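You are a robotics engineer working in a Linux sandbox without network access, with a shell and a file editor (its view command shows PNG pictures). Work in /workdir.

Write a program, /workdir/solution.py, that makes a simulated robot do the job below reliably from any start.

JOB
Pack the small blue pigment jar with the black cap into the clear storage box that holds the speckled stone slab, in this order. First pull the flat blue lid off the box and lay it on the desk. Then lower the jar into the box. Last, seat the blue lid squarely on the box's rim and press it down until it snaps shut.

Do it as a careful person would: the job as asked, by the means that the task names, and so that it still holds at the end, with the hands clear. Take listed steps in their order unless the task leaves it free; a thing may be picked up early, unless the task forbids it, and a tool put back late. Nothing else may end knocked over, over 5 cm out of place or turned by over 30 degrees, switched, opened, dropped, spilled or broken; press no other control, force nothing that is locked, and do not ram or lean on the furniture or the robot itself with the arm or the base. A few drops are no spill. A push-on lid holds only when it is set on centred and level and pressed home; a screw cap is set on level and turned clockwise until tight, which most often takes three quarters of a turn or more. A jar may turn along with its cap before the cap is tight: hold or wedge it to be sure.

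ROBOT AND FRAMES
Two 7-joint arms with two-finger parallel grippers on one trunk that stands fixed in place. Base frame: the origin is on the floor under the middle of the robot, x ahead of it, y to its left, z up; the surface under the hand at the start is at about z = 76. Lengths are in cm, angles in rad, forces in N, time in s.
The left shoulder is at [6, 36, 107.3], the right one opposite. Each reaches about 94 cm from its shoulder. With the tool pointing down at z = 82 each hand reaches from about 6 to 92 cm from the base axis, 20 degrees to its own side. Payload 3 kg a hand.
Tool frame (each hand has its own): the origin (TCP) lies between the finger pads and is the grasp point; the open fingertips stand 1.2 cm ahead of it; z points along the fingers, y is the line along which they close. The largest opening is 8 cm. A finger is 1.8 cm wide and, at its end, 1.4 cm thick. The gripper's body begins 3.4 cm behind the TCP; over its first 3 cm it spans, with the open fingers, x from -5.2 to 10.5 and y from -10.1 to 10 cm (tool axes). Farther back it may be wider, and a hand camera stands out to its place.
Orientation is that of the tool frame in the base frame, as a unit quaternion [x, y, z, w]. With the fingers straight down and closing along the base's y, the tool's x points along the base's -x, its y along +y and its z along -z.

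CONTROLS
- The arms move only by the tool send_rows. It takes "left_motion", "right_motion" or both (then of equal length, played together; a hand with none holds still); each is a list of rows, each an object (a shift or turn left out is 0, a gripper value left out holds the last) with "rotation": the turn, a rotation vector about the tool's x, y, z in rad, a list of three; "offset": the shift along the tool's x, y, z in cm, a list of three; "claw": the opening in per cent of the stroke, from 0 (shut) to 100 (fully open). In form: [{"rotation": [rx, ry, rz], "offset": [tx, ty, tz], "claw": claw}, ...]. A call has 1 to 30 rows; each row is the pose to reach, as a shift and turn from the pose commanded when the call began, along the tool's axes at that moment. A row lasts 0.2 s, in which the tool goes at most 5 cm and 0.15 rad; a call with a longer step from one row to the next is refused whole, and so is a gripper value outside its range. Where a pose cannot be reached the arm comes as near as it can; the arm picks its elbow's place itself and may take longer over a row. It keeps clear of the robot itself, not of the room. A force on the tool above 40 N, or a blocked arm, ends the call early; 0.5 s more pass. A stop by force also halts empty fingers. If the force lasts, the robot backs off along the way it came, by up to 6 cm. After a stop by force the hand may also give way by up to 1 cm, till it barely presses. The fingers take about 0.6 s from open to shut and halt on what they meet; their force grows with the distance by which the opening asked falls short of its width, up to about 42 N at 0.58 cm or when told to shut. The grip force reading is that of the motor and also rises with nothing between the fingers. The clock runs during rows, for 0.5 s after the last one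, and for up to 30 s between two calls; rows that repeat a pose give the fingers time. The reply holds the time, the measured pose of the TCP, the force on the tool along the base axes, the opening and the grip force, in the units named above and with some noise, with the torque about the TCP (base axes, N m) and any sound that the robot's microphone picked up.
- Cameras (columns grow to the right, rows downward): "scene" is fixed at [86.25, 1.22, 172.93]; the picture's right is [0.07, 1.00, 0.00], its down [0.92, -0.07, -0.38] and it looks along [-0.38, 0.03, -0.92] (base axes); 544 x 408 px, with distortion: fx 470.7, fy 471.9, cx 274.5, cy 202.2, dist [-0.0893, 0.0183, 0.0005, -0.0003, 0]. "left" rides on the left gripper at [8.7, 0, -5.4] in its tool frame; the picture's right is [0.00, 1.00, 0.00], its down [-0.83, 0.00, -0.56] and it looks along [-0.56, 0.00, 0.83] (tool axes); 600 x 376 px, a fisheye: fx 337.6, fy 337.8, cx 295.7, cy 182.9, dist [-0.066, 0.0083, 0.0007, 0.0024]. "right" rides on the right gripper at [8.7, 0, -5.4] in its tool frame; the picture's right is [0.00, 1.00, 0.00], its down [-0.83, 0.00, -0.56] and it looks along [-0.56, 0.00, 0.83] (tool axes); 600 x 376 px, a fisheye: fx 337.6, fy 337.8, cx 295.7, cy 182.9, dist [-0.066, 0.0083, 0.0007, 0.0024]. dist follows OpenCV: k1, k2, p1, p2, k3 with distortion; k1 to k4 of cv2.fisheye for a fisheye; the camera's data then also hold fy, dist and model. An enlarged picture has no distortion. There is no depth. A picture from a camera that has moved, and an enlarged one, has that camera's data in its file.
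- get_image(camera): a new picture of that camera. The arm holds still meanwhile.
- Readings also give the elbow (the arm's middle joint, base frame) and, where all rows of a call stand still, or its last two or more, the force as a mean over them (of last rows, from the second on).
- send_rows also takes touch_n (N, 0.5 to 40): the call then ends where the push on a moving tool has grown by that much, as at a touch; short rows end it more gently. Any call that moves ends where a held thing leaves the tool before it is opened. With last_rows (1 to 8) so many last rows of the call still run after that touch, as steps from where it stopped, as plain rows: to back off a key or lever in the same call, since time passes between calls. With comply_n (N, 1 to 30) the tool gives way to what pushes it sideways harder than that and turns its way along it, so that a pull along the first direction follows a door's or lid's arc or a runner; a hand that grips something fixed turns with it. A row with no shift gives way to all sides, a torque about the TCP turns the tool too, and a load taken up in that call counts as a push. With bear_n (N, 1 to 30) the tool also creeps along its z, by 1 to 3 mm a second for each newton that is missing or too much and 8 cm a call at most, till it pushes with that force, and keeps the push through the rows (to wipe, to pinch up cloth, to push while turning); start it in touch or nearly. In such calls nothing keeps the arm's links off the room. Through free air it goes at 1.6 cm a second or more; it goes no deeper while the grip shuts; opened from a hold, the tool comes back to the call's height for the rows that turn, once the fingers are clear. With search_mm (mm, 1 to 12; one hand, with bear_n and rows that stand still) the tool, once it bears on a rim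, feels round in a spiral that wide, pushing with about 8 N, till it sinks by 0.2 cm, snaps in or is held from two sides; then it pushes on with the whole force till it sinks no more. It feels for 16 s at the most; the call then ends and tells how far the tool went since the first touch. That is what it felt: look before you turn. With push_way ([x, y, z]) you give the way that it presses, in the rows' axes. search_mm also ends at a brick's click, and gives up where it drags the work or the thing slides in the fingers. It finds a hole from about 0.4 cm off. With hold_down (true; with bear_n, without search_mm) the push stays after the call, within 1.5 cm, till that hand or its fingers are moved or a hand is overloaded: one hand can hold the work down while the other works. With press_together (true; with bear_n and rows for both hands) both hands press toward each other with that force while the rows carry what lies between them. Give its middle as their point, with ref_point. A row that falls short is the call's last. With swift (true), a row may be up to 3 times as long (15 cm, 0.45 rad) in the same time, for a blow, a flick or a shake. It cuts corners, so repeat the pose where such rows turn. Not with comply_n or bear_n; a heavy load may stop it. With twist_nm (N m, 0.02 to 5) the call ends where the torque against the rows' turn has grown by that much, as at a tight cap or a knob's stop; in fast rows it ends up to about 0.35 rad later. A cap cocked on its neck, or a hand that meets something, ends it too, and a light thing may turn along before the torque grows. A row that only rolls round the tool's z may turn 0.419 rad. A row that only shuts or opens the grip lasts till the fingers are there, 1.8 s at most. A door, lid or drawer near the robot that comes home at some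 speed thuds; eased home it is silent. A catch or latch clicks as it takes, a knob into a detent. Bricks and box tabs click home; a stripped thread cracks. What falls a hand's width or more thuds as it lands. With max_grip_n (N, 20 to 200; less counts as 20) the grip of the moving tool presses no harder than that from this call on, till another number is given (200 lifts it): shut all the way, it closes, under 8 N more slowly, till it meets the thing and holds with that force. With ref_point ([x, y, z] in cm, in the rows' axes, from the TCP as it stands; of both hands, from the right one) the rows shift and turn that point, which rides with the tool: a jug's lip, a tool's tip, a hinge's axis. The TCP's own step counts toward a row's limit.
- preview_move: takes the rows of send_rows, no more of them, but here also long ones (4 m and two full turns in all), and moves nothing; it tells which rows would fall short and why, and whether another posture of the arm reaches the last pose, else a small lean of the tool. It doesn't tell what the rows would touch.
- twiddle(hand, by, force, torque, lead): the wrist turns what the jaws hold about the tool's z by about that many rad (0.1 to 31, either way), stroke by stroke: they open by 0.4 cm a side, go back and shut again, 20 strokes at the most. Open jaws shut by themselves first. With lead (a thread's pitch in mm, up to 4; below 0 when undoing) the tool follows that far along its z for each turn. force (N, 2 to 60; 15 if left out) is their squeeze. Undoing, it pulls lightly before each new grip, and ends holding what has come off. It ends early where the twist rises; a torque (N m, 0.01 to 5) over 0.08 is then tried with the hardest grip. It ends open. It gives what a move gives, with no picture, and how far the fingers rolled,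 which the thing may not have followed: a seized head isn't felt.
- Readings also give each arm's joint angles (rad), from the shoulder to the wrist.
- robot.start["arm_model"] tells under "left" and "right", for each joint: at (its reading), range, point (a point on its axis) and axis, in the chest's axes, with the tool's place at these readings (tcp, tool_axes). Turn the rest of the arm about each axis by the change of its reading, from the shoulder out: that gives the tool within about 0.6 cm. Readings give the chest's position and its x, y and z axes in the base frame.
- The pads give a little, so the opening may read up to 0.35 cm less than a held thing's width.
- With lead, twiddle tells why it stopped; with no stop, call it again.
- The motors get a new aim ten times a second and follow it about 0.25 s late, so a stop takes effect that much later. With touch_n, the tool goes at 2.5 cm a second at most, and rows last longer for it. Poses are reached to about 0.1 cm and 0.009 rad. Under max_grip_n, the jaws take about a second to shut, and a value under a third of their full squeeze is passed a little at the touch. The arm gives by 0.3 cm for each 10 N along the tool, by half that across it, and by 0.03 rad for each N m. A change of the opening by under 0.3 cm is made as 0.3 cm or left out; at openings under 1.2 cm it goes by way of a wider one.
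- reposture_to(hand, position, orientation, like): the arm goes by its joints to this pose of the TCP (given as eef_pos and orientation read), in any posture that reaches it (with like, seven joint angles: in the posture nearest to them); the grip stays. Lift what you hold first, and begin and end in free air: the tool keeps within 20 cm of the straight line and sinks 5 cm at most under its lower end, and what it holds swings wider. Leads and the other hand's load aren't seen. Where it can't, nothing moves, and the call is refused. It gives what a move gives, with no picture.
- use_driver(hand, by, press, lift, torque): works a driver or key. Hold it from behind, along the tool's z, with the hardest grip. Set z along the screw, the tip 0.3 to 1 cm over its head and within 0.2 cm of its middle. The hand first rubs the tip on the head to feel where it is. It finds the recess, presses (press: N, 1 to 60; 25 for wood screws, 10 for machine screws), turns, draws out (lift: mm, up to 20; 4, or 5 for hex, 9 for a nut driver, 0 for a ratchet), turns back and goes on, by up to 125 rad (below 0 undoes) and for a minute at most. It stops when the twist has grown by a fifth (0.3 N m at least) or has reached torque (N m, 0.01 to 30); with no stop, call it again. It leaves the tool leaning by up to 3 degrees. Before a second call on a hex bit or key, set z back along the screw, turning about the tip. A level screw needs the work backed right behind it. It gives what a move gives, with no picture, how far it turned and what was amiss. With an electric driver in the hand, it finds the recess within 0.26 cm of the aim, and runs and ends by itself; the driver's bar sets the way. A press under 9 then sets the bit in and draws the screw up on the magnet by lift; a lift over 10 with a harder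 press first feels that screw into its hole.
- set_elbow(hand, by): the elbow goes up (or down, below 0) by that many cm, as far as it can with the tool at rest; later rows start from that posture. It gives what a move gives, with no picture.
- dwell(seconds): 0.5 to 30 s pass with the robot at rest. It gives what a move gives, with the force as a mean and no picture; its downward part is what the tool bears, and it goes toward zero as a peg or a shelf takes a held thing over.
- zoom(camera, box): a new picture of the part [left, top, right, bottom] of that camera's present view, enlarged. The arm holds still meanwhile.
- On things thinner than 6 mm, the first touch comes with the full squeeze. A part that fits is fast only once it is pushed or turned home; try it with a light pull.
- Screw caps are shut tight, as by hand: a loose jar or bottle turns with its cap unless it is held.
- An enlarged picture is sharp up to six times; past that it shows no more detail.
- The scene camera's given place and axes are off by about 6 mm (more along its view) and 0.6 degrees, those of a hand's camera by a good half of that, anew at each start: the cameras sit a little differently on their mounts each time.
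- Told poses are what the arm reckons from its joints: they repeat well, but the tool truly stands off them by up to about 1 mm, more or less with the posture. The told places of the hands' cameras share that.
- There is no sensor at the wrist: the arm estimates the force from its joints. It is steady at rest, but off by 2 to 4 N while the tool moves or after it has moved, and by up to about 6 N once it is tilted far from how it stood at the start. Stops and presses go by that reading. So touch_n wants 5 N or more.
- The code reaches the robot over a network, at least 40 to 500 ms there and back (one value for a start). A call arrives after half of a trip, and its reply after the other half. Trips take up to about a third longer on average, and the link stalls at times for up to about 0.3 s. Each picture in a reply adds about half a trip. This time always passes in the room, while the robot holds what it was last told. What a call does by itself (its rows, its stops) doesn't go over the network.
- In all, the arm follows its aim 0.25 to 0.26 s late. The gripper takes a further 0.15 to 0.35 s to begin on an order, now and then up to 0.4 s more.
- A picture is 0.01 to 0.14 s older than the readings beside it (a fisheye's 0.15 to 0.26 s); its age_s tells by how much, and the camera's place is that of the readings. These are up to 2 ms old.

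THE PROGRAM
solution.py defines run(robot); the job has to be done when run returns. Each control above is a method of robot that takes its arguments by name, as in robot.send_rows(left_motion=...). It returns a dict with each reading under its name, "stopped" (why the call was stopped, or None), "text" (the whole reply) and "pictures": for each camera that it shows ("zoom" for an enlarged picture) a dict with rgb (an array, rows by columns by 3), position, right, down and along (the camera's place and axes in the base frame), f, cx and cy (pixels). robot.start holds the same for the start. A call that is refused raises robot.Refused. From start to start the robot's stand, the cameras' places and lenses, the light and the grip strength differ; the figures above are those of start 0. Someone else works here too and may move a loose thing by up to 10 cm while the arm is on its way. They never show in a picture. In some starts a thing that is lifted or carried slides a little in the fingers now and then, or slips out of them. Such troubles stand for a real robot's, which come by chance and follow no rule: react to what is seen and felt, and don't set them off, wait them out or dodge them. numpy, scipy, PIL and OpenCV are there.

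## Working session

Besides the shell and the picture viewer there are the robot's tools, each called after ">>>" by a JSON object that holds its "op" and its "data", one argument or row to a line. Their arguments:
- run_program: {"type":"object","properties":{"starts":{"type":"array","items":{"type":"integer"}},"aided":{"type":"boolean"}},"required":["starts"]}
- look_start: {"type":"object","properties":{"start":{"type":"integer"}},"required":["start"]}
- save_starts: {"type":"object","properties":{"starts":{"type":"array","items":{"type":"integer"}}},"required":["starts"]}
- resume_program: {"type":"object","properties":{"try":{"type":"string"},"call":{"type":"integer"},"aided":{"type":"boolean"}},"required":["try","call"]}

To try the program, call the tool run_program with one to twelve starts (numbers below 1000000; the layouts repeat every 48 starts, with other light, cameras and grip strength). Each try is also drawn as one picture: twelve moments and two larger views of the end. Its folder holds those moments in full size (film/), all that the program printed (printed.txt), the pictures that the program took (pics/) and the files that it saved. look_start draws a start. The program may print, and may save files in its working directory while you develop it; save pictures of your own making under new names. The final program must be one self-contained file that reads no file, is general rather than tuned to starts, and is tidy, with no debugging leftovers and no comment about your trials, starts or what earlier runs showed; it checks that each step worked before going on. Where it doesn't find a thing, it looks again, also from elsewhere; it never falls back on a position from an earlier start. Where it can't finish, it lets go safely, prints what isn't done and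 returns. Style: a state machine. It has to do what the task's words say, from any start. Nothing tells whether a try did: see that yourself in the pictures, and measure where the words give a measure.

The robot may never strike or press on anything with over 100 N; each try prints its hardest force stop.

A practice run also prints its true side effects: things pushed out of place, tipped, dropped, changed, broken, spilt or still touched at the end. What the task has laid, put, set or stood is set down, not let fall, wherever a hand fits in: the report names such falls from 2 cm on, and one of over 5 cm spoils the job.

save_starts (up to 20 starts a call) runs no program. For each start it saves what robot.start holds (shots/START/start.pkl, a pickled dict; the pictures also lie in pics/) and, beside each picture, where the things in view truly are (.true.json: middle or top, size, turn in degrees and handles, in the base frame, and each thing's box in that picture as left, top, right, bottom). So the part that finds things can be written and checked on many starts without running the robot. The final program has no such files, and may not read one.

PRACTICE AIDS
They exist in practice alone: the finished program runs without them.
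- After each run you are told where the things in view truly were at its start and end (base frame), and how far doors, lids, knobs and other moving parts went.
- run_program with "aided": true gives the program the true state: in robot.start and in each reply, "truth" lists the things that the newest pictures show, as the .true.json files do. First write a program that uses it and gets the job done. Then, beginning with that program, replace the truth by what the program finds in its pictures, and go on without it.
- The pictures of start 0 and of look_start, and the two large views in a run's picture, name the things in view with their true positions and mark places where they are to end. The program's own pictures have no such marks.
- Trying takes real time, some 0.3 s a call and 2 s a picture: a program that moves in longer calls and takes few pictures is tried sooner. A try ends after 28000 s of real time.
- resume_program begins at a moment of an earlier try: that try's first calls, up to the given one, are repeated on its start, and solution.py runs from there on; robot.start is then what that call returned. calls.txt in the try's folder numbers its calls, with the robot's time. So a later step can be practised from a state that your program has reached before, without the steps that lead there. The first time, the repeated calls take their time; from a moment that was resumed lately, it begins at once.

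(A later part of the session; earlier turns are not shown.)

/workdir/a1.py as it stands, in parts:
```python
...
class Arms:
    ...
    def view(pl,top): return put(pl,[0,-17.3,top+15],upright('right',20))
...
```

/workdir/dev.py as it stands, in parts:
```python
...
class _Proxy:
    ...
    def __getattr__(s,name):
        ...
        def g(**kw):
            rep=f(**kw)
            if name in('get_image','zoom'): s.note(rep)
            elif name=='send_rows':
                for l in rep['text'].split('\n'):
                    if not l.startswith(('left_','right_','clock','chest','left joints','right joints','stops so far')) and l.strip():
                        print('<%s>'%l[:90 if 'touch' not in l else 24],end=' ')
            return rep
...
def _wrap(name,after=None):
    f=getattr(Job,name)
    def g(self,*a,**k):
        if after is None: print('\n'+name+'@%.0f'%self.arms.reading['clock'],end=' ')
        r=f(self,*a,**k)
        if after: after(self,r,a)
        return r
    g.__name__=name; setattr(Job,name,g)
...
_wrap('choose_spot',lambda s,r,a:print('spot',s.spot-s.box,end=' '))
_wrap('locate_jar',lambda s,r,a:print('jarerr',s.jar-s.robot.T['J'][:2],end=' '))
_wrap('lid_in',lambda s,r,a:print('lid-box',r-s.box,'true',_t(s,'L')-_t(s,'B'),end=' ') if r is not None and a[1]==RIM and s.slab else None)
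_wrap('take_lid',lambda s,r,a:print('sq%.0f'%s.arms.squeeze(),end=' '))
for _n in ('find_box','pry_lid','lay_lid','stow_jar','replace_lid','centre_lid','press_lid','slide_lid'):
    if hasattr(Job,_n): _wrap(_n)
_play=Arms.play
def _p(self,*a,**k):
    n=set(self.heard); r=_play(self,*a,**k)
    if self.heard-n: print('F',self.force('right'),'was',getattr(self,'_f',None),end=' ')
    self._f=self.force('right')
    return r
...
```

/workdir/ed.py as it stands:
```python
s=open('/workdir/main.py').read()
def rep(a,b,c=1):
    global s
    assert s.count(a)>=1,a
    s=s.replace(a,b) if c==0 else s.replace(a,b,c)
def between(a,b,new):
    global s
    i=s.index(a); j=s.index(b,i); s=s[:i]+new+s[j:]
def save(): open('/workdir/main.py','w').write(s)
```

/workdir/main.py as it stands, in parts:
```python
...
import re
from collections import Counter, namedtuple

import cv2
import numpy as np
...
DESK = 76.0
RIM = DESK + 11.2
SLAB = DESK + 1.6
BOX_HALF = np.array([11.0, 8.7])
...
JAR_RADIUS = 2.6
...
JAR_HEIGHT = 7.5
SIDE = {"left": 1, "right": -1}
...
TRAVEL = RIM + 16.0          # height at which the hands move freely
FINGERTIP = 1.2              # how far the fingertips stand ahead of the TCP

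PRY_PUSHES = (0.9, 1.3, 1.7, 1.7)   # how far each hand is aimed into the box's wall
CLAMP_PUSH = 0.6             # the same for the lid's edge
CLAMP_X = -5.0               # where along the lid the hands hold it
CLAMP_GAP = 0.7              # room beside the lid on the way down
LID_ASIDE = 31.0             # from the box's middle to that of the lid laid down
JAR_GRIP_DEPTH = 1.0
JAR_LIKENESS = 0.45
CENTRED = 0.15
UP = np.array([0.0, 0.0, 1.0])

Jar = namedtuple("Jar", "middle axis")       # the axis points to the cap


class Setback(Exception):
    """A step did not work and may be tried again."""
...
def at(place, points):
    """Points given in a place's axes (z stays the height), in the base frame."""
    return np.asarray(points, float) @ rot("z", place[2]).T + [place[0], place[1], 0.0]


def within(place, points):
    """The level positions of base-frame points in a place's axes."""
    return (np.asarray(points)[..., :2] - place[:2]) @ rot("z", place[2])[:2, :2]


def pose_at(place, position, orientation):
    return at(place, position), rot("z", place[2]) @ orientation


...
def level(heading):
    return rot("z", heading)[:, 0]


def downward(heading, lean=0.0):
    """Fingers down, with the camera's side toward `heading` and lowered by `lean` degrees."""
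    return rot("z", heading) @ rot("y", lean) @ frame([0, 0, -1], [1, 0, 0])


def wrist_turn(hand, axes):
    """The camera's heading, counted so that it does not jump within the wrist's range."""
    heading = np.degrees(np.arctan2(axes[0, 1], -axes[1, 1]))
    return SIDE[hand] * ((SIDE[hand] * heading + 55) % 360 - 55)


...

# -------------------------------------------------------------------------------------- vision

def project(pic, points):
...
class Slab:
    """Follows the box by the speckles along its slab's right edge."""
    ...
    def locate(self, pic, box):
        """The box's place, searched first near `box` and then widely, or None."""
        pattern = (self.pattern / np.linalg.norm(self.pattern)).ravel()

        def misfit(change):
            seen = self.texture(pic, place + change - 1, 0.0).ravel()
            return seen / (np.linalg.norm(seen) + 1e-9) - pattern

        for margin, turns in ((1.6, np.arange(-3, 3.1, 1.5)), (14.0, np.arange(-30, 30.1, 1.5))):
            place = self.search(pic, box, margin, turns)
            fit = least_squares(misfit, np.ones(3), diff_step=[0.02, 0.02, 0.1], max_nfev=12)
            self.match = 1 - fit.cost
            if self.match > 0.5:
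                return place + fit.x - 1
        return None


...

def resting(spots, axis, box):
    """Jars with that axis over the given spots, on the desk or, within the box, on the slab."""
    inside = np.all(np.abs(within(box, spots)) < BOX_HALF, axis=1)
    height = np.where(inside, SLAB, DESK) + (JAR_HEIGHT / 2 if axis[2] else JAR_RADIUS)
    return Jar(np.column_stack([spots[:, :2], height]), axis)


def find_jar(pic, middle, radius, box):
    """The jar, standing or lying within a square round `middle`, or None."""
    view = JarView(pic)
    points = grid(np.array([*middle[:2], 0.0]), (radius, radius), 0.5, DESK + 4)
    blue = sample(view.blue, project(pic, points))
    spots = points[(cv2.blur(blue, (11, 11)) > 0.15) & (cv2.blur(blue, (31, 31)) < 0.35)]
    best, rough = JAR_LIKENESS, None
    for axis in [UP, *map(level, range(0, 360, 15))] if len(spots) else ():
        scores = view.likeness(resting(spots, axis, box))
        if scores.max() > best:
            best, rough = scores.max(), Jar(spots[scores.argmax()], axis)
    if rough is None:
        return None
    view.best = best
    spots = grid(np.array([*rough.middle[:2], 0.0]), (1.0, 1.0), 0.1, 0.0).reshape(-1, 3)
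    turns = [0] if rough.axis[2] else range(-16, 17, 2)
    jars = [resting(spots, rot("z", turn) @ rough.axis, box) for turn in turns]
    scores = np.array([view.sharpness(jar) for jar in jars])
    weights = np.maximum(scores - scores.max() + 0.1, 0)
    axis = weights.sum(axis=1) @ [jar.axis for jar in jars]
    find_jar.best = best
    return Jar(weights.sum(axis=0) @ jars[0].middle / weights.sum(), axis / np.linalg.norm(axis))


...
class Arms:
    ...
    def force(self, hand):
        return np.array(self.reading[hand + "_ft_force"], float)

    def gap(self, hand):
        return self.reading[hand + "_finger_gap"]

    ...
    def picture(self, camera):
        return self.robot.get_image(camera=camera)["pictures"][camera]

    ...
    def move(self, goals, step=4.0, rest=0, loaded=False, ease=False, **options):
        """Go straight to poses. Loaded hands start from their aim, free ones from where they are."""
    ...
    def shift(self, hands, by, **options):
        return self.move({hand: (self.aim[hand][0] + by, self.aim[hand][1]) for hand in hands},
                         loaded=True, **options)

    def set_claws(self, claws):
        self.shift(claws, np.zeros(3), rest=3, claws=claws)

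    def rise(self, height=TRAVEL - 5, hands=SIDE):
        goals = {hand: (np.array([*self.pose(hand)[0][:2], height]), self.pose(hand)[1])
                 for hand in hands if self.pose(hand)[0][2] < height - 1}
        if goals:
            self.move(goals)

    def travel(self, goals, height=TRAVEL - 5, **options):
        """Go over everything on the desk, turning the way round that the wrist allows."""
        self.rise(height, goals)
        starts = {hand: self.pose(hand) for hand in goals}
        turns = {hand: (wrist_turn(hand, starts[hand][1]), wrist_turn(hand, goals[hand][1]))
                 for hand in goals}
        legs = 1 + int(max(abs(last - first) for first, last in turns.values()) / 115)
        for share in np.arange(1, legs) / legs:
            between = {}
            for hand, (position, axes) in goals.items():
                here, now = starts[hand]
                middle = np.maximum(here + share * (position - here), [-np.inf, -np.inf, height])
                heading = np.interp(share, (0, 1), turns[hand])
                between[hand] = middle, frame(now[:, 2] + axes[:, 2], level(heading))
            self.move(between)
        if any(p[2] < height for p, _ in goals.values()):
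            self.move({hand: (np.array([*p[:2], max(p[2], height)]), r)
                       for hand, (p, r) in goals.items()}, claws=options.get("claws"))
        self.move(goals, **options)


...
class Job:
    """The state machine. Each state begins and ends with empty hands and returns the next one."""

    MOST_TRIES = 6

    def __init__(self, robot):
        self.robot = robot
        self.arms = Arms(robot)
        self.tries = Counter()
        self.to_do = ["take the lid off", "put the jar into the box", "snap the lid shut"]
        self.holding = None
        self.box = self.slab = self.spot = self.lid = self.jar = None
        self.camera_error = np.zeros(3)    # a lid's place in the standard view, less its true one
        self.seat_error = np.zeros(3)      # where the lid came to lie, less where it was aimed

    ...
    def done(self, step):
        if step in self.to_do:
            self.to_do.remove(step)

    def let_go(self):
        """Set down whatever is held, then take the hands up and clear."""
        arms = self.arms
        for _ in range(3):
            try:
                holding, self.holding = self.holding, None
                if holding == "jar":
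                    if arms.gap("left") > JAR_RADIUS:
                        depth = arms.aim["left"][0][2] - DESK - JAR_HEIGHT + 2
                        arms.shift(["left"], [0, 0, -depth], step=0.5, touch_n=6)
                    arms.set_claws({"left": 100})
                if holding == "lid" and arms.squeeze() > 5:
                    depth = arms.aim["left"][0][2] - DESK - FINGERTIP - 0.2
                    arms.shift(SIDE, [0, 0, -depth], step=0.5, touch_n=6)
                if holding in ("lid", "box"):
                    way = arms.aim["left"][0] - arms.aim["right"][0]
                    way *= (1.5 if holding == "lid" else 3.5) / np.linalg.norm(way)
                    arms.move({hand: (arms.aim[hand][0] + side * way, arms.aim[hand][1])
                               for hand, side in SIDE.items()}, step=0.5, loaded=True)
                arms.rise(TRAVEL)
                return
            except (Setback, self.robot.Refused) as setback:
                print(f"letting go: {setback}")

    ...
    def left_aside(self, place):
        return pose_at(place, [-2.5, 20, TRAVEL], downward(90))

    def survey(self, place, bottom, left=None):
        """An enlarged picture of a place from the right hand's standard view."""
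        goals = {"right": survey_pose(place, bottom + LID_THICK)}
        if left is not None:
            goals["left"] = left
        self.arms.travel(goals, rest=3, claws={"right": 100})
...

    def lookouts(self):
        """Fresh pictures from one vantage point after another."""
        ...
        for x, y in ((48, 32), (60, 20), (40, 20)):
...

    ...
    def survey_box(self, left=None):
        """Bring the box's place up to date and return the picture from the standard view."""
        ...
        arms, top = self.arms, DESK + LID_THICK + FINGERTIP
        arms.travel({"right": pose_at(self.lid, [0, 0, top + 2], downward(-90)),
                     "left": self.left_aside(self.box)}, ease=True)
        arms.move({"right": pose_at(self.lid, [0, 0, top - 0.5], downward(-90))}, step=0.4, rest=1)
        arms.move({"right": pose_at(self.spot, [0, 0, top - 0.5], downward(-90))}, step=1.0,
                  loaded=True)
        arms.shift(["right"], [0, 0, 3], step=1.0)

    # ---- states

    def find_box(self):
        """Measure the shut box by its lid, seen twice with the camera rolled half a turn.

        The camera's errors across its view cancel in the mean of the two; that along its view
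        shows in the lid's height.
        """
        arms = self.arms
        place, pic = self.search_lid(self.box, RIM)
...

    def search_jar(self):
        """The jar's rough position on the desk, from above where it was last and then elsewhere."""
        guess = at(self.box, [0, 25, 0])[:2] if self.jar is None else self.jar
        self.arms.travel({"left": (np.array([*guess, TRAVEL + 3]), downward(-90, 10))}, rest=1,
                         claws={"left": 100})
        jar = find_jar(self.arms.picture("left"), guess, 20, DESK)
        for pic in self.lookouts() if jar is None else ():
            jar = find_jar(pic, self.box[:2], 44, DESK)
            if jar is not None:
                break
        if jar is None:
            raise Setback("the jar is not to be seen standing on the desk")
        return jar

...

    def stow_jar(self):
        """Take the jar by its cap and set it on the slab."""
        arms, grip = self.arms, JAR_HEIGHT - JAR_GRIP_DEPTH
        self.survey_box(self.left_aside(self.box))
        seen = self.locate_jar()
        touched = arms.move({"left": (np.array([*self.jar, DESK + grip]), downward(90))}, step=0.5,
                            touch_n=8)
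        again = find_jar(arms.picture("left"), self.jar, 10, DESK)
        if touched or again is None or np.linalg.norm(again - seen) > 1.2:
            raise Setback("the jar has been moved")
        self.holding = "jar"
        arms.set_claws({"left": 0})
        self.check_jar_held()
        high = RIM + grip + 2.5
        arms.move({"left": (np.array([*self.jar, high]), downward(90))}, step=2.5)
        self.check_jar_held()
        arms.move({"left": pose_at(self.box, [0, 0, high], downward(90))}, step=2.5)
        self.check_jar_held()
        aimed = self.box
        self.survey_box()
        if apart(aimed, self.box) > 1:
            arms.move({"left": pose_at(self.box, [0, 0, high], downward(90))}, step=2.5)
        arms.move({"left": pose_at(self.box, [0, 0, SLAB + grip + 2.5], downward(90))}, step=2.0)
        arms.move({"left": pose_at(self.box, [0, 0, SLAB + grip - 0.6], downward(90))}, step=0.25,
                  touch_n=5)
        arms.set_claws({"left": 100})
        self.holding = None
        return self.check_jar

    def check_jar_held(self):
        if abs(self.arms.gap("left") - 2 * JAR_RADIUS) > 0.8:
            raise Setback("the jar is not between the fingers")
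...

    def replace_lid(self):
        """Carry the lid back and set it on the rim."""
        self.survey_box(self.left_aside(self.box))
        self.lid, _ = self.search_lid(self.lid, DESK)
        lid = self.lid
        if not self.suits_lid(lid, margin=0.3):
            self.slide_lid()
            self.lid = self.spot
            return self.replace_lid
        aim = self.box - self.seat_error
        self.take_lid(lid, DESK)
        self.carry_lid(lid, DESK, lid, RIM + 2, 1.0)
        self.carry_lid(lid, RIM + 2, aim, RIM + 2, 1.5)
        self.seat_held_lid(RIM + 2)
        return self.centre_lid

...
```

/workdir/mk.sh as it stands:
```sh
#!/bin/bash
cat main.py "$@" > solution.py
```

```bash
cd /workdir && cat > e3.py <<'EOF'
from ed import *
rep('JAR_LIKENESS = 0.45','JAR_LIKENESS = 0.52')
rep('''Jar = namedtuple("Jar", "middle axis")       # the axis points to the cap
''','''Jar = namedtuple("Jar", "middle axis")                # the axis points to the cap
Grip = namedtuple("Grip", "position axes end_axes")   # end_axes: the hand as it lets go
''')
rep('from collections import Counter, namedtuple\n','from collections import Counter, namedtuple\nfrom itertools import chain, product\n')
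rep('''def find_jar(pic, middle, radius, box):
    """The jar, standing or lying within a square round `middle`, or None."""''','''def find_jar(pic, middle, half, box):
    """The jar, standing or lying in a rectangle round `middle`, or None."""''')
rep('(radius, radius), 0.5, DESK + 4','half, 0.5, DESK + 4')
rep('    view.best = best\n','')
rep('    find_jar.best = best\n','')
rep('turns = [0] if rough.axis[2] else','turns = [0] if stands(rough.axis) else')
between('def resting(spots','def find_jar(','')
rep('''# -------------------------------------------------------------------------------------- vision
''','''def stands(axis):
    return axis[2] > 0.5


def beyond_wall(box, points):
    """How far points are outside the box's wall, seen from above; below 0 for those inside."""
    return np.max(np.abs(within(box, points)) - BOX_HALF, axis=-1)


def resting(spots, axis, box):
    """Jars with that axis over the given spots, on the desk or, within the box, on the slab."""
    floor = np.where(beyond_wall(box, spots) < 0, SLAB, DESK)
    height = floor + (JAR_HEIGHT / 2 if stands(axis) else JAR_RADIUS)
    return Jar(spots * [1, 1, 0] + height[..., None] * UP, axis)


def jar_grips(jar):
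    """Ways to take the jar, best first. Only an upright hand on a standing jar fits the box."""
    if stands(jar.axis):
        cap = jar.middle + (JAR_HEIGHT / 2 - JAR_GRIP_DEPTH) * UP
        return [Grip(cap, downward(heading, lean), downward(90, lean))
                for lean, heading in product((0, 30), (90, 180, 135, 45, 0, 225))]
    heading = np.degrees(np.arctan2(jar.axis[1], jar.axis[0]))
    side = jar.middle + 0.4 * UP
    righting = [Grip(side + 1.6 * jar.axis, downward(heading, 20), downward(-90, -70))]
    across = [Grip(side + along * jar.axis, downward(heading + turn), downward(180))
              for along, turn in product((0, 2.2, -2.2), (0, 180))]
    by_its_ends = [Grip(side + 0.9 * (UP + level(heading + turn)), downward(heading + turn, 30),
                        downward(180, 30)) for turn in (90, -90)]
    return righting + across + by_its_ends


def hand_fits(grip, box):
    """Whether the left wrist can turn to the grip, with the open hand clear of the box's wall."""
    points = np.vstack([list(product(*(np.linspace(*span, 21) for span in part))) for part in HAND])
    points = grip.position + points @ grip.axes.T
    touching = (np.abs(beyond_wall(box, points)) < 0.5) & (points[:, 2] < RIM + 0.2)
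    return -30 < wrist_turn("left", grip.axes) < 265 and not touching.any()


# -------------------------------------------------------------------------------------- vision
''')
rep('''FINGERTIP = 1.2              # how far the fingertips stand ahead of the TCP
''','''FINGERTIP = 1.2              # how far the fingertips stand ahead of the TCP
HAND = (((-0.9, 0.9), (-5.6, 5.6), (-3.4, 1.2)),      # fingers, body and camera in the tool frame
        ((-5.2, 5.2), (-10.1, 10.1), (-10.0, -3.4)),
        ((5.2, 10.6), (-3.0, 3.0), (-10.0, -3.4)))
''')
between('    def search_jar(self):','    def replace_lid(self):','''    def stow_jar(self):
        """Set the jar on the slab. One that lies, or stands too near the box, is put right first."""
        self.survey_box(self.left_aside(self.box))
        jar = self.locate_jar()
        grip = next((grip for grip in jar_grips(jar) if hand_fits(grip, self.box)), None)
        if grip is None and beyond_wall(self.box, jar.middle) < 0:
            print("The jar has fallen into the box, where the hand cannot get at it.")
            return self.check_jar
        if grip is None:
            raise Setback("the hand cannot get at the jar")
        self.take_jar(jar, grip)
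        if not (stands(jar.axis) and np.allclose(grip.axes[:, 2], -UP)):
            self.carry_jar(jar, grip, JAR_ASIDE)
            self.set_jar_down(jar, grip, JAR_ASIDE)
            return self.stow_jar
        self.carry_jar(jar, grip, np.zeros(3))
        self.survey_box()
        self.carry_jar(jar, grip, np.zeros(3))
        self.set_jar_down(jar, grip, np.zeros(3))
        return self.check_jar

    def check_jar(self):
        """See that the jar is in the box."""
        self.arms.travel({"left": pose_at(self.box, [0, 3, TRAVEL], downward(90))}, rest=1)
        jar = find_jar(self.arms.picture("left"), self.box, BOX_HALF, self.box)
        if jar is None or beyond_wall(self.box, jar.middle) > 0:
            return self.stow_jar
        self.done("put the jar into the box")
        return self.replace_lid

''')
rep('''    # ---- states
''','''    # ---- handling the jar

    def search_jar(self):
        """The jar, roughly: from over the desk left of the box, and then from elsewhere."""
        self.arms.travel({"left": pose_at(self.box, [-7, 22, TRAVEL + 3], downward(180, -10)),
                          "right": pose_at(self.box, [0, -28, TRAVEL], downward(-90))},
                         rest=1, claws={"left": 100})
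        for pic in chain([self.arms.picture("left")], self.lookouts()):
            jar = find_jar(pic, at(self.box, [0, 20, 0]), (25, 35), self.box)
            if jar is not None:
                return jar
        raise Setback("the jar is not to be seen")

    def look_at_jar(self, jar, heading):
        """The jar as seen from just over where it is thought to be, or None."""
        self.arms.travel({"left": (np.array([*jar.middle[:2], RIM + 2]), downward(heading))},
                         height=RIM + 2, rest=2)
        return find_jar(self.arms.picture("left"), jar.middle, (14, 14), self.box)

    def locate_jar(self):
        """Hover until the jar stays put; the mean of two opposite views is where it is."""
        seen = None
        for _ in range(8):
            jar = seen or self.search_jar()
            seen = self.look_at_jar(jar, 180)
            if seen is None or np.linalg.norm(seen.middle - jar.middle) > 0.4:
                continue
            opposite = self.look_at_jar(seen, 0)
            if opposite and np.linalg.norm(opposite.middle - seen.middle) < 2.5 and \\
                    opposite.axis @ seen.axis > 0.95:
                axis = seen.axis + opposite.axis
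                return Jar((seen.middle + opposite.middle) / 2, axis / np.linalg.norm(axis))
            seen = opposite
        raise Setback("the jar is not to be seen at rest")

    def take_jar(self, jar, grip):
        arms = self.arms
        arms.travel({"left": (np.array([*grip.position[:2], RIM + 4]), grip.axes)}, height=RIM + 4)
        if arms.move({"left": (grip.position, grip.axes)}, step=0.5, touch_n=7):
            raise Setback("the hand met something on its way down to the jar")
        self.holding = "jar"
        arms.set_claws({"left": 0})
        self.check_jar_held(jar, grip)

    def check_jar_held(self, jar, grip):
        width = JAR_HEIGHT if abs(jar.axis @ grip.axes[:, 1]) > 0.5 else 2 * JAR_RADIUS
        if abs(self.arms.gap("left") + 0.1 - width) > 0.6:
            raise Setback("the jar is not between the fingers")

    def jar_down_pose(self, jar, grip, spot, lift):
        """The hand's pose that holds the jar `lift` above a spot given in the box's axes."""
        turn = grip.end_axes @ grip.axes.T
        middle = resting(at(self.box, spot), turn @ jar.axis, self.box).middle
        return middle + turn @ (grip.position - jar.middle) + lift * UP, grip.end_axes

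    def carry_jar(self, jar, grip, spot):
        """Lift the jar clear of the rim and bring it over a spot."""
        position, axes = self.jar_down_pose(jar, grip, spot, 0.0)
        position[2] = grip.position[2] + RIM - DESK + 2.5
        self.arms.travel({"left": (position, axes)}, height=position[2], step=2.5)
        self.check_jar_held(jar, grip)

    def set_jar_down(self, jar, grip, spot):
        self.arms.move({"left": self.jar_down_pose(jar, grip, spot, 2.5)}, step=2.0)
        self.check_jar_held(jar, grip)
        self.arms.move({"left": self.jar_down_pose(jar, grip, spot, -0.8)}, step=0.25, touch_n=5)
        self.arms.set_claws({"left": 100})
        self.holding = None

    # ---- states
''')
rep('JAR_GRIP_DEPTH = 1.0\n','JAR_ASIDE = np.array([0.0, 27.0, 0.0])   # open desk for the jar, in the box\'s axes\nJAR_GRIP_DEPTH = 1.0\n')
rep('self.box = self.slab = self.spot = self.lid = self.jar = None','self.box = self.slab = self.spot = self.lid = None')
rep('MOST_TRIES = 6','MOST_TRIES = 9')
rep('''                    if arms.gap("left") > JAR_RADIUS:
                        depth = arms.aim["left"][0][2] - DESK - JAR_HEIGHT + 2
''','''                    if arms.gap("left") > JAR_RADIUS and arms.reading["left_gripper_force"] > 8:
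                        depth = arms.aim["left"][0][2] - DESK - JAR_RADIUS
''')
rep('''    def rise(self, height=TRAVEL - 5, hands=SIDE):''','''    def rise(self, height=TRAVEL - 5, hands=SIDE, step=4.0):''')
rep('''        if goals:
            self.move(goals)
''','''        if goals:
            self.move(goals, step)
''')
rep('''    def travel(self, goals, height=TRAVEL - 5, **options):''','''    def travel(self, goals, height=TRAVEL - 5, step=4.0, **options):''')
rep('self.rise(height, goals)','self.rise(height, goals, step)')
rep('self.move(between)','self.move(between, step)')
rep('''claws=options.get("claws"))
        self.move(goals, **options)''','''claws=options.get("claws"))
        self.move(goals, step, **options)''')
rep('''            self.match = 1 - fit.cost
            if self.match > 0.5:''','''            if fit.cost < 0.5:''')
save()
EOF
python3 e3.py && python3 - <<'EOF'
s=open('/workdir/dev.py').read()
s=s.replace("print('jarerr',s.jar-s.robot.T['J'][:2],end=' ')","print('jarerr',r.middle-s.robot.T['J'][:3],'U' if stands(r.axis) else 'cap%.0f'%np.degrees(np.arctan2(r.axis[1],r.axis[0])),end=' ')")
s=s.replace("n=set(self.heard); r=_play(self,*a,**k)\n    if self.heard-n: print('F',self.force('right'),'was',getattr(self,'_f',None),end=' ')\n    self._f=self.force('right')","n=self.sound; r=_play(self,*a,**k)\n    if self.sound!=n: print('F',self.force('right'),end=' ')")
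s=s.replace("_wrap('take_lid'","_wrap('take_jar',lambda s,r,a:print('grip h%.0f lean%.0f gap%.2f'%(wrist_turn('left',a[1].axes),np.degrees(np.arccos(-a[1].axes[2,2])),s.arms.gap('left')),end=' '))\n_wrap('box_stays',lambda s,r,a:print('stays',r,end=' '))\n_wrap('take_lid'")
open('/workdir/dev.py','w').write(s)
EOF
python3 - <<'EOF'
import sys; sys.path.insert(0,'/workdir')
import main as M, numpy as np, time
box=np.array([65,0,0.])
t=time.time()
def first(j):
    for i,g in enumerate(M.jar_grips(j)):
        if M.hand_fits(g,box): return i
    return -1
print('standing',[(y,first(M.resting(np.array([68.,y,0]),M.UP,box))) for y in (11.4,12,13,14,14.6,15,20)])
print('in box',[(x,y,first(M.resting(np.array([65.+x,y,0]),M.UP,box))) for x,y in ((0,0),(0,5.8),(8,0),(5,3),(8,5.8),(6,4))])
for y in (11.5,13,14,15,17,19,21,23,25):
    print(y,[first(M.resting(np.array([65.,y,0]),M.level(h),box)) if y-8.7>=2.6*abs(np.cos(np.radians(h)))+3.75*abs(np.sin(np.radians(h))) else '.' for h in range(0,360,15)])
print(time.time()-t)
EOF
```

```text
standing [(11.4, 6), (12, 6), (13, 6), (14, 6), (14.6, 0), (15, 0), (20, 0)]
in box [(0, 0, 0), (0, 5.8, 0), (8, 0, 1), (5, 3, 2), (8, 5.8, -1), (6, 4, -1)]
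11.5 [7, '.', '.', '.', '.', '.', '.', '.', '.', '.', '.', '.', 8, '.', '.', '.', '.', '.', '.', '.', '.', '.', '.', '.']
13 [7, -1, -1, '.', '.', -1, 0, -1, '.', '.', -1, -1, 8, -1, -1, '.', '.', -1, 6, -1, '.', '.', -1, -1]
14 [7, 7, -1, -1, -1, 0, 0, 0, -1, -1, -1, 8, 8, 8, -1, -1, -1, -1, 6, -1, -1, -1, -1, 7]
15 [7, 7, -1, -1, -1, 0, 0, 0, -1, -1, -1, 8, 8, 8, -1, -1, -1, 6, 2, 6, -1, -1, -1, 7]
17 [7, 7, 7, -1, 0, 0, 0, 0, 0, -1, 8, 8, 8, 8, 8, -1, 6, 2, 2, 2, 6, -1, 7, 7]
19 [7, 7, 7, 0, 0, 0, 0, 0, 0, 0, 8, 8, 8, 8, 8, 5, 2, 2, 2, 2, 2, 6, 7, 7]
21 [0, 0, 0, 0, 0, 0, 0, 0, 0, 0, 0, 0, 0, 1, 1, 1, 1, 1, 2, 2, 2, 2, 2, 1]
23 [0, 0, 0, 0, 0, 0, 0, 0, 0, 0, 0, 0, 0, 0, 0, 1, 1, 1, 2, 2, 2, 2, 2, 0]
25 [0, 0, 0, 0, 0, 0, 0, 0, 0, 0, 0, 0, 0, 0, 0, 0, 0, 0, 2, 2, 2, 2, 2, 0]
8.224978685379028
```

```bash
cd /workdir && cat > e4.py <<'EOF'
from ed import *
between('HAND = (((-0.9','PRY_PUSHES','''HAND = np.hstack([part.reshape(3, -1) for part in (       # points that fill it, in the tool frame
    np.mgrid[-0.9:0.9:3j, -5.6:5.6:15j, -3.4:1.2:7j],     # open fingers
    np.mgrid[-5.2:5.2:13j, -10.1:10.1:25j, -10:-3.4:8j],  # body
    np.mgrid[5.2:10.6:7j, -3:3:8j, -10:-3.4:8j])]).T      # camera

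''')
rep('''    points = np.vstack([list(product(*(np.linspace(*span, 21) for span in part))) for part in HAND])
    points = grip.position + points @ grip.axes.T
''','''    points = grip.position + HAND @ grip.axes.T
''')
rep('''            raise Setback("the hand cannot get at the jar")
''','''            self.rake_jar(jar)
            return self.stow_jar
''')
rep('''    def take_jar(self, jar, grip):''','''    def rake_jar(self, jar):
        """Draw a jar that lies along the box's left wall away from it with the shut fingertips."""
        ends = within(self.box, [jar.middle + along * jar.axis for along in (-2.0, 2.0)])
        x, y = max(ends, key=lambda end: end[1])
        if y < BOX_HALF[1]:
            raise Setback("the hand cannot get at the jar")
        arms, start = self.arms, BOX_HALF[1] + 3.4
        arms.travel({"left": pose_at(self.box, [x, start, RIM + 4], downward(90, 30))},
                    height=RIM + 4, rest=2, claws={"left": 0})
        arms.move({"left": pose_at(self.box, [x, start, DESK + 4], downward(90, 30))}, step=0.5,
                  touch_n=5)
        arms.shift(["left"], 9 * level(self.box[2] + 90), step=0.5, ease=True)
        arms.shift(["left"], 4 * UP - 3 * level(self.box[2] + 90), step=1.0)

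    def take_jar(self, jar, grip):''')
save()
EOF
python3 e4.py && cat > x4.py <<'EOF'

SCEN=[('L',3,13,45),('L',-3,11.5,180),('L',2,25,300)]
exec(open('/workdir/scen.txt').read()) if False else None
def run(robot):
    P=_Proxy(robot); job=Job(P); a=job.arms
    def J():
        P.get_image(camera='scene'); P.get_image(camera='left'); return P.T['J'][:3].copy()
    a.rise(TRAVEL)
    a.travel({'left':(np.array([52,30,TRAVEL+8]),downward(180))})
    J(); job.box=P.T['B'][[0,1,3]].copy(); B=job.box
    job.slab=Slab(job.survey(B,RIM),B)
    def settle():
        j=J()
        for _ in range(4):
            a.travel({'left':(np.array([*j[:2],RIM+2]),downward(90))},rest=4,claws={'left':100},height=RIM+2)
            k=J()
            if np.linalg.norm(k-j)<0.2: break
            j=k
        return k
    def shift_standing(to,heading=90,lean=0,h0=90):
        j=settle(); R=downward(h0,lean); T=j+2.75*UP
        a.travel({'left':(T,R)},height=RIM+4,ease=True); a.set_claws({'left':0})
        z=(SLAB if beyond_wall(B,at(B,[*to,0]))<0 else DESK)+6.5
        a.travel({'left':(at(B,[*to,z+0.1]),downward(heading,lean))},height=RIM+10,ease=True,step=2.5); a.set_claws({'left':100}); a.rise(RIM+4,['left'])
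    for kind,x,y,h in SCEN:
        print('\n=====',kind,x,y,h,end=' ')
        try:
            if beyond_wall(B,J())<0: shift_standing((0,27))
            if kind=='U': shift_standing((x,y),h,30 if 9<y<15 else 0)
            else:
                j=settle(); R=downward(-90,-70)
                a.travel({'left':(j+1.75*UP-0.4*R[:,2],R)},step=1.5,ease=True,height=RIM+3); a.set_claws({'left':0})
                hh=h if not 270<h<330 else 268
                R=downward(hh,20); C=at(B,[x,max(y,25 if 200<h<340 else 21),DESK+2.6]); T=C+1.75*level(hh)-0.4*R[:,2]
                a.travel({'left':(T+[0,0,0.1],R)},step=1.5,ease=True,height=RIM+4); a.set_claws({'left':100}); a.rise(RIM+4,['left'])
                if hh!=h:
                    a.travel({'left':(C+0.4*UP,downward(hh-180))},ease=True,height=RIM+4); a.set_claws({'left':0})
                    a.move({'left':(C+1*UP,downward(hh-180))}); a.move({'left':(C+1*UP,downward(h-180))}); a.move({'left':(C+0.45*UP,downward(h-180))},rest=1)
                    a.set_claws({'left':100}); a.rise(RIM+4,['left'])
                if y<21:
                    j=J(); n=level(h+90); n*=np.sign(n[1])
                    if abs(n[1])<0.5: n=level(h)*np.sign(level(h)[1])
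                    ext=5.6 if abs(n@level(h))>0.5 else 4.4
                    S=j+(ext+1)*n; S[2]=DESK+3.3
                    a.travel({'left':(S,downward(90))},ease=True,height=RIM+4,claws={'left':0})
                    d=(within(B,j)[1]-y)/n[1]+1.6
                    d=min(d,(within(B,S)[1]-14.5)/n[1])
                    a.move({'left':(S-d*n,downward(90))},step=0.3,touch_n=8); a.shift(['left'],1*n,step=0.5); a.rise(RIM+4,['left']); a.set_claws({'left':100})
        except Setback as e: print('harness',e); a.set_claws({'left':100}); a.rise(RIM+4,['left'])
        j=J(); print('\nplaced',within(B,j),P.T['J'][3:],end=' ')
        state=job.stow_jar
        for n in range(9):
            try: state=state()
            except Setback as e: print('SETBACK',e,end=' '); job.let_go()
            if state.__name__=='replace_lid': break
        j=J(); print('\nend',state.__name__,within(B,j),j[2],'box',P.T['B'])
        if state.__name__!='replace_lid' or j[2]<81: break
EOF
sed -i '/^exec(open/d' x4.py; ./mk.sh dev.py x4.py; grep -n "stow_jar@" runs/022_start4/printed.txt | cut -c1-60; sed -n 42,50p runs/022_start4/calls.txt
```

```text
5:stow_jar@76 jarerr [ 0.03 -0.06] {J 60.1 5.2 93.5 1 0} <st
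42 81.4 s zoom
43 85.0 s send_rows
44 88.4 s send_rows
45 88.7 s get_image
46 90.4 s send_rows
47 92.2 s send_rows
48 92.5 s get_image
49 94.1 s send_rows
50 94.5 s get_image
```

>>> {"op": "resume_program", "data": {
  "try": "022_start4",
  "call": 42,
  "aided": true
}}

```text
start 4: the program ran to its end; ended at 720 s after 291 calls; force stops 0; side effects: none; picture: runs/027_start4/film.png
truly, at the start (base frame, cm): clear storage box middle [60.0, 5.0, 81.6], turned -90.0 degrees; lapis jar middle [63.0, 30.0, 79.7], turned -90.0 degrees; storage box lid middle [60.0, 5.0, 87.9], turned -90.0 degrees; padded envelope middle [78.4, -17.0, 76.4], turned -87.0 degrees; ink slab middle [60.0, 5.0, 77.0], turned 0.0 degrees; leaflet middle [78.2, 1.0, 76.0], its own corners [[72.9, 8.5, 76.0], [73.0, -6.5, 76.0], [83.5, -6.5, 76.0], [83.4, 8.5, 76.0]], 100% lying open; seal embosser lever middle [99.0, -10.5, 88.5], turned to -0.0 degrees (shut 0.0, open 20.0); ink pad middle [78.0, -32.0, 76.7], turned -90.0 degrees
truly, at the end (base frame, cm): clear storage box middle [60.1, 4.9, 81.6], turned -90.0 degrees; lapis jar middle [57.3, 15.9, 78.5], turned 90.0 degrees; ink slab middle [60.1, 4.9, 77.0], turned 0.0 degrees; certificate middle [79.3, 17.4, 76.0], turned -91.0 degrees; price list middle [78.2, 35.0, 76.0], its own corners [[72.7, 42.3, 76.0], [73.2, 27.3, 76.0], [83.7, 27.7, 76.0], [83.2, 42.7, 76.0]], 100% lying open; storage box lid middle [59.5, -26.2, 76.7], turned -90.0 degrees; tare key middle [87.3, 21.5, 78.9], slid to -0.0 (shut 0.0, open 0.3); letter scale switch middle [87.1, 33.3, 79.3], slid to 0.0 (shut 0.0, open 1.4); leaflet middle [78.2, 1.0, 76.0], its own corners [[72.9, 8.5, 76.0], [73.0, -6.5, 76.0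], [83.5, -6.5, 76.0], [83.4, 8.5, 76.0]], 100% lying open; padded envelope middle [78.4, -17.0, 76.4], turned -87.0 degrees; ink pad middle [78.0, -32.0, 76.7], turned -90.0 degrees; rubber stamp middle [76.0, -43.0, 79.7], turned -90.0 degrees; adder plus key middle [88.9, 42.5, 79.5], slid to -0.0 (shut 0.0, open 0.3); blunt pencil middle [73.5, 54.8, 76.4], turned 1.0 degrees; blunt pencil middle [75.5, 54.8, 76.4], turned 1.0 degrees; adder equals key middle [88.9, 45.5, 79.5], slid to -0.0 (shut 0.0, open 0.3)
truly, parts that move: seal embosser lever turns from 0 (shut) to 20 (open) degrees: -0 at the start, -0 to -0 on the way, -0 at the end; hole punch lever turns from 0 (shut) to 20 (open) degrees: -0 at the start, -0 to -0 on the way, -0 at the end; letter scale switch slides from 0 (shut) to 14 (open) mm: 0 at the start, 0 to 0 on the way, 0 at the end; tare key slides from 0 (shut) to 3 (open) mm: -0 at the start, -0 to -0 on the way, -0 at the end; adder plus key slides from 0 (shut) to 3 (open) mm: -0 at the start, -0 to -0 on the way, -0 at the end; desk card drawer slides from 0 (shut) to 360 (open) mm: 0 at the start, 0 to 0 on the way, 0 at the end; desk stamp drawer slides from 0 (shut) to 360 (open) mm: 0 at the start, 0 to 0 on the way, 0 at the end; adder equals key slides from 0 (shut) to 3 (open) mm: -0 at the start, -0 to -0 on the way, -0 at the end

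===== L 3 13 45 {J 63.1 26.1 78.6 45 90} {J 70.4 17.7 78.5 31 90} 
placed [10.2 12.7] [31. 90.] 
stow_jar@146 jarerr [-0.04  0.05  0.1 ] cap30 <stopped in row 20 (left hand): the force on the tool changed by as much as was asked; the > 
stow_jar@186 {J 70.7 24.4 78.5 46 90} jarerr [-0.    0.05  0.1 ] cap44 grip h44 lean20 gap5.01 <stopped in row 12 (left hand): the force on the tool changed by as much as was asked; the > 
stow_jar@232 {J 60.3 31.8 79.7 -15 0} jarerr [ 0.23 -0.01  0.05] U grip h90 lean0 gap5.01 {J 60.2 4.8 93.4 -15 0} <stopped in row 13 (left hand): the force on the tool changed by as much as was asked; the > {J 60.3 4.9 81.3 -15 0} 
end replace_lid [ 0.1 -0.1] 81.3 box [60.1  4.9 81.6  0.   0. ]

===== L -3 11.5 180 {J 60.2 32 79.7 -15 0} {J 57.3 26.1 78.5 0 90} {J 57.2 15.9 78.5 0 90} 
placed [-3.  10.9] [ 0. 90.] 
stow_jar@360 jarerr [-0.13 -0.15  0.1 ] cap-179 <stopped in row 20 (left hand): the force on the tool changed by as much as was asked; the > 
stow_jar@400 jarerr [-0.11 -0.15  0.1 ] cap-179 <stopped in row 20 (left hand): the force on the tool changed by as much as was asked; the > 
stow_jar@441 jarerr [-0.08 -0.14  0.1 ] cap-179 <stopped in row 20 (left hand): the force on the tool changed by as much as was asked; the > 
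stow_jar@481 jarerr [-0.15 -0.15  0.1 ] cap-179 <stopped in row 20 (left hand): the force on the tool changed by as much as was asked; the > 
stow_jar@520 jarerr [-0.13 -0.14  0.1 ] cap-179 <stopped in row 20 (left hand): the force on the tool changed by as much as was asked; the > 
stow_jar@561 jarerr [-0.12 -0.15  0.1 ] cap-179 <stopped in row 20 (left hand): the force on the tool changed by as much as was asked; the > 
stow_jar@600 jarerr [-0.15 -0.19  0.1 ] cap-179 <stopped in row 21 (left hand): the force on the tool changed by as much as was asked; the > 
stow_jar@640 jarerr [-0.18 -0.16  0.1 ] cap-179 <stopped in row 21 (left hand): the force on the tool changed by as much as was asked; the > 
stow_jar@679 jarerr [-0.2  -0.17  0.1 ] cap-179 <stopped in row 20 (left hand): the force on the tool changed by as much as was asked; the > 
end stow_jar [-2.9 10.9] 78.5 box [60.1  4.9 81.6  0.   0. ]
```

```bash
cd /workdir && cat > e5.py <<'EOF'
from ed import *
rep('''    by_its_ends = [Grip(side + 0.9 * (UP + level(heading + turn)), downward(heading + turn, 30),
                        downward(180, 30)) for turn in (90, -90)]
''','''    by_its_ends = [Grip(side + 0.9 * UP + out * level(heading + turn), downward(heading + turn, 32),
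                        downward(180, 32)) for out, turn in product((0.8, 1.6), (90, -90))]
''')
save()
EOF
python3 e5.py; sed -i "s/^SCEN=.*/SCEN=[('L',-3,11.5,180),('L',2,25,300),('L',4,15,0),('L',0,13,265)]/; s/for n in range(9)/for n in range(6)/" x4.py; sed -i "s/print('<%s>'%l\[:90 if 'touch' not in l else 24\],end=' ')/print('<%s>'%(l[:17]+' touch' if 'as much as was asked' in l else l[:90]),end=' ')/; s/^for _n in ('find_box',/for _n in ('rake_jar','find_box',/" dev.py; ./mk.sh dev.py x4.py
```

```text
(no output)
```

>>> {"op": "resume_program", "data": {
  "try": "022_start4",
  "call": 42,
  "aided": true
}}

```text
start 4: the program ran to its end; ended at 1000 s after 448 calls; force stops 0; side effects: none; picture: runs/028_start4/film.png
truly, at the start (base frame, cm): clear storage box middle [60.0, 5.0, 81.6], turned -90.0 degrees; lapis jar middle [63.0, 30.0, 79.7], turned -90.0 degrees; storage box lid middle [60.0, 5.0, 87.9], turned -90.0 degrees; padded envelope middle [78.4, -17.0, 76.4], turned -87.0 degrees; ink slab middle [60.0, 5.0, 77.0], turned 0.0 degrees; leaflet middle [78.2, 1.0, 76.0], its own corners [[72.9, 8.5, 76.0], [73.0, -6.5, 76.0], [83.5, -6.5, 76.0], [83.4, 8.5, 76.0]], 100% lying open; seal embosser lever middle [99.0, -10.5, 88.5], turned to -0.0 degrees (shut 0.0, open 20.0); ink pad middle [78.0, -32.0, 76.7], turned -90.0 degrees
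truly, at the end (base frame, cm): clear storage box middle [60.2, 5.0, 81.6], turned -90.0 degrees; lapis jar middle [60.3, 4.9, 81.3], turned -135.0 degrees; ink slab middle [60.2, 5.0, 77.0], turned 0.0 degrees; storage box lid middle [59.5, -26.2, 76.7], turned -90.0 degrees; padded envelope middle [78.4, -17.0, 76.4], turned -87.0 degrees; leaflet middle [78.2, 1.0, 76.0], its own corners [[72.9, 8.5, 76.0], [73.0, -6.5, 76.0], [83.5, -6.5, 76.0], [83.4, 8.5, 76.0]], 100% lying open; certificate middle [78.2, 18.0, 76.0], turned -92.0 degrees; ink pad middle [78.0, -32.0, 76.7], turned -90.0 degrees; tare key middle [87.3, 21.5, 78.9], slid to -0.0 (shut 0.0, open 0.3); hole punch lever middle [94.6, 8.0, 82.6], turned to -0.0 degrees (shut 0.0, open 20.0); seal embosser lever middle [99.0, -10.5, 88.5], turned to -0.0 degrees (shut 0.0, open 20.0); price list middle [78.2, 35.0, 76.0], its own corners [[72.7, 42.3, 76.0], [73.2, 27.3, 76.0], [83.7, 27.7, 76.0], [83.2, 42.7, 76.0]], 100% lying open; rubber stamp middle [76.0, -43.0, 79.7], turned -90.0 degrees; hole punch middle [94.3, 8.0, 78.5], turned -90.0 degrees; letter scale switch middle [87.1, 33.3, 79.3], slid to 0.0 (shut 0.0, open 1.4)
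truly, parts that move: seal embosser lever turns from 0 (shut) to 20 (open) degrees: -0 at the start, -0 to -0 on the way, -0 at the end; tare key slides from 0 (shut) to 3 (open) mm: -0 at the start, -0 to -0 on the way, -0 at the end; letter scale switch slides from 0 (shut) to 14 (open) mm: 0 at the start, 0 to 0 on the way, 0 at the end; adder plus key slides from 0 (shut) to 3 (open) mm: -0 at the start, -0 to -0 on the way, -0 at the end; desk card drawer slides from 0 (shut) to 360 (open) mm: 0 at the start, 0 to 0 on the way, 0 at the end; desk stamp drawer slides from 0 (shut) to 360 (open) mm: 0 at the start, 0 to 0 on the way, 0 at the end; adder equals key slides from 0 (shut) to 3 (open) mm: -0 at the start, -0 to -0 on the way, -0 at the end; adder minus key slides from 0 (shut) to 3 (open) mm: -0 at the start, -0 to -0 on the way, -0 at the end

===== L -3 11.5 180 {J 57.3 25.9 78.6 1 90} {J 57.3 16.2 78.6 0 90} 
placed [-2.9 11.2] [ 0. 90.] 
stow_jar@141 jarerr [-0.15 -0.05 -0.  ] cap-180 grip h90 lean32 gap7.50 <stopped in row 13 touch> 
stow_jar@184 {J 59.7 31.9 78.6 -90 90} jarerr [ 0.18  0.04 -0.  ] cap-91 grip h89 lean0 gap5.01 <stopped in row 13 touch> 
stow_jar@231 {J 60.3 31.8 78.6 1 90} jarerr [ 0.17  0.12 -0.  ] cap-0 grip h-0 lean20 gap4.98 <stopped in row 12 touch> 
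stow_jar@281 {J 60.1 31.9 79.7 -16 0} jarerr [ 0.27 -0.01  0.05] U grip h90 lean0 gap5.04 {J 60.2 4.9 93.3 -15 0} <stopped in row 13 touch> {J 60.2 5 81.3 -15 0} 
end replace_lid [0. 0.] 81.3 box [60.2  5.  81.6  0.   0. ]

===== L 2 25 300 {J 60.2 32 79.7 -15 0} {J 62.4 29.8 78.6 -60 90} 
placed [ 2.2 24.8] [-60.  90.] 
stow_jar@405 jarerr [ 0.15 -0.04  0.  ] cap-62 grip h118 lean0 gap5.01 <stopped in row 13 touch> 
stow_jar@450 {J 60 31.9 78.6 1 90} jarerr [ 0.18  0.07 -0.  ] cap0 grip h0 lean20 gap5.01 <stopped in row 10 touch> 
stow_jar@500 {J 60.1 31.9 79.7 -16 0} jarerr [0.26 0.   0.05] U grip h90 lean0 gap5.04 {J 60.1 5 93.6 -15 2} <stopped in row 13 touch> {J 60 4.9 81.3 -16 0} 
end replace_lid [-0.2 -0.1] 81.3 box [60.2  5.  81.6  0.   0. ]

===== L 4 15 0 {J 60.1 31.9 79.7 -15 0} {J 64.3 26.2 78.6 0 90} {J 64.3 18.4 78.6 0 90} 
placed [ 4.1 13.4] [ 0. 90.] 
stow_jar@630 jarerr [ 0.1  -0.14 -0.  ] cap0 grip h90 lean32 gap7.50 <stopped in row 13 touch> 
stow_jar@674 {J 59.4 31.9 78.5 -90 90} jarerr [0.07 0.26 0.1 ] cap89 grip h89 lean20 gap4.98 <stopped in row 12 touch> 
stow_jar@723 {J 60.2 31.8 79.7 -45 0} jarerr [-0.06  0.1   0.05] U grip h90 lean0 gap5.04 {J 60.2 4.9 93.3 -44 0} <stopped in row 12 touch> {J 60.1 4.9 81.3 -45 0} 
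end replace_lid [-0.1 -0.1] 81.3 box [60.2  5.  81.6  0.   0. ]

===== L 0 13 265 {J 60.3 32 79.7 -45 0} {J 60.3 29.8 78.5 85 90} {J 60.1 18.3 78.5 89 90} 
placed [-0.1 13.3] [89. 90.] 
stow_jar@852 jarerr [ 0.04 -0.3   0.1 ] cap-91 grip h89 lean0 gap4.98 <stopped in row 12 touch> 
stow_jar@896 {J 59.9 32 78.5 0 90} jarerr [ 0.19 -0.13  0.1 ] cap0 grip h0 lean20 gap4.98 <stopped in row 12 touch> 
stow_jar@945 {J 60.2 31.9 79.7 -45 0} jarerr [-0.    0.08  0.05] U grip h90 lean0 gap5.01 {J 60.2 4.9 93.5 -45 1} <stopped in row 13 touch> {J 60.3 4.9 81.3 -45 0} 
end replace_lid [ 0.1 -0.1] 81.3 box [60.2  5.  81.6  0.   0. ]
```

```bash
cd /workdir && python3 - <<'EOF'
from ed import *
rep("downward(180, 32)) for out","downward(90, 32)) for out")
save()
s=open('x4.py').read()
s=s.replace("            if kind=='U':","""            if kind=='D':
                j=settle(); R=downward(-90,-70)
                a.travel({'left':(j+1.75*UP-0.4*R[:,2],R)},step=1.5,ease=True,height=RIM+3); a.set_claws({'left':0})
                a.travel({'left':(at(B,[x,y,RIM+0.5]),downward(h,20))},step=1.5,ease=True,height=RIM+6); a.set_claws({'left':100}); a.rise(RIM+4,['left'])
            elif kind=='U':""")
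import re
s=re.sub(r"SCEN=.*","SCEN=[('U',3,11.6,90),('U',0,-5.2,90),('U',7.5,0,180),('D',-1,-3,180)]",s,1)
open('x4.py','w').write(s)
EOF
./mk.sh dev.py x4.py
```

```text
<stdin>:11: DeprecationWarning: 'count' is passed as positional argument
```

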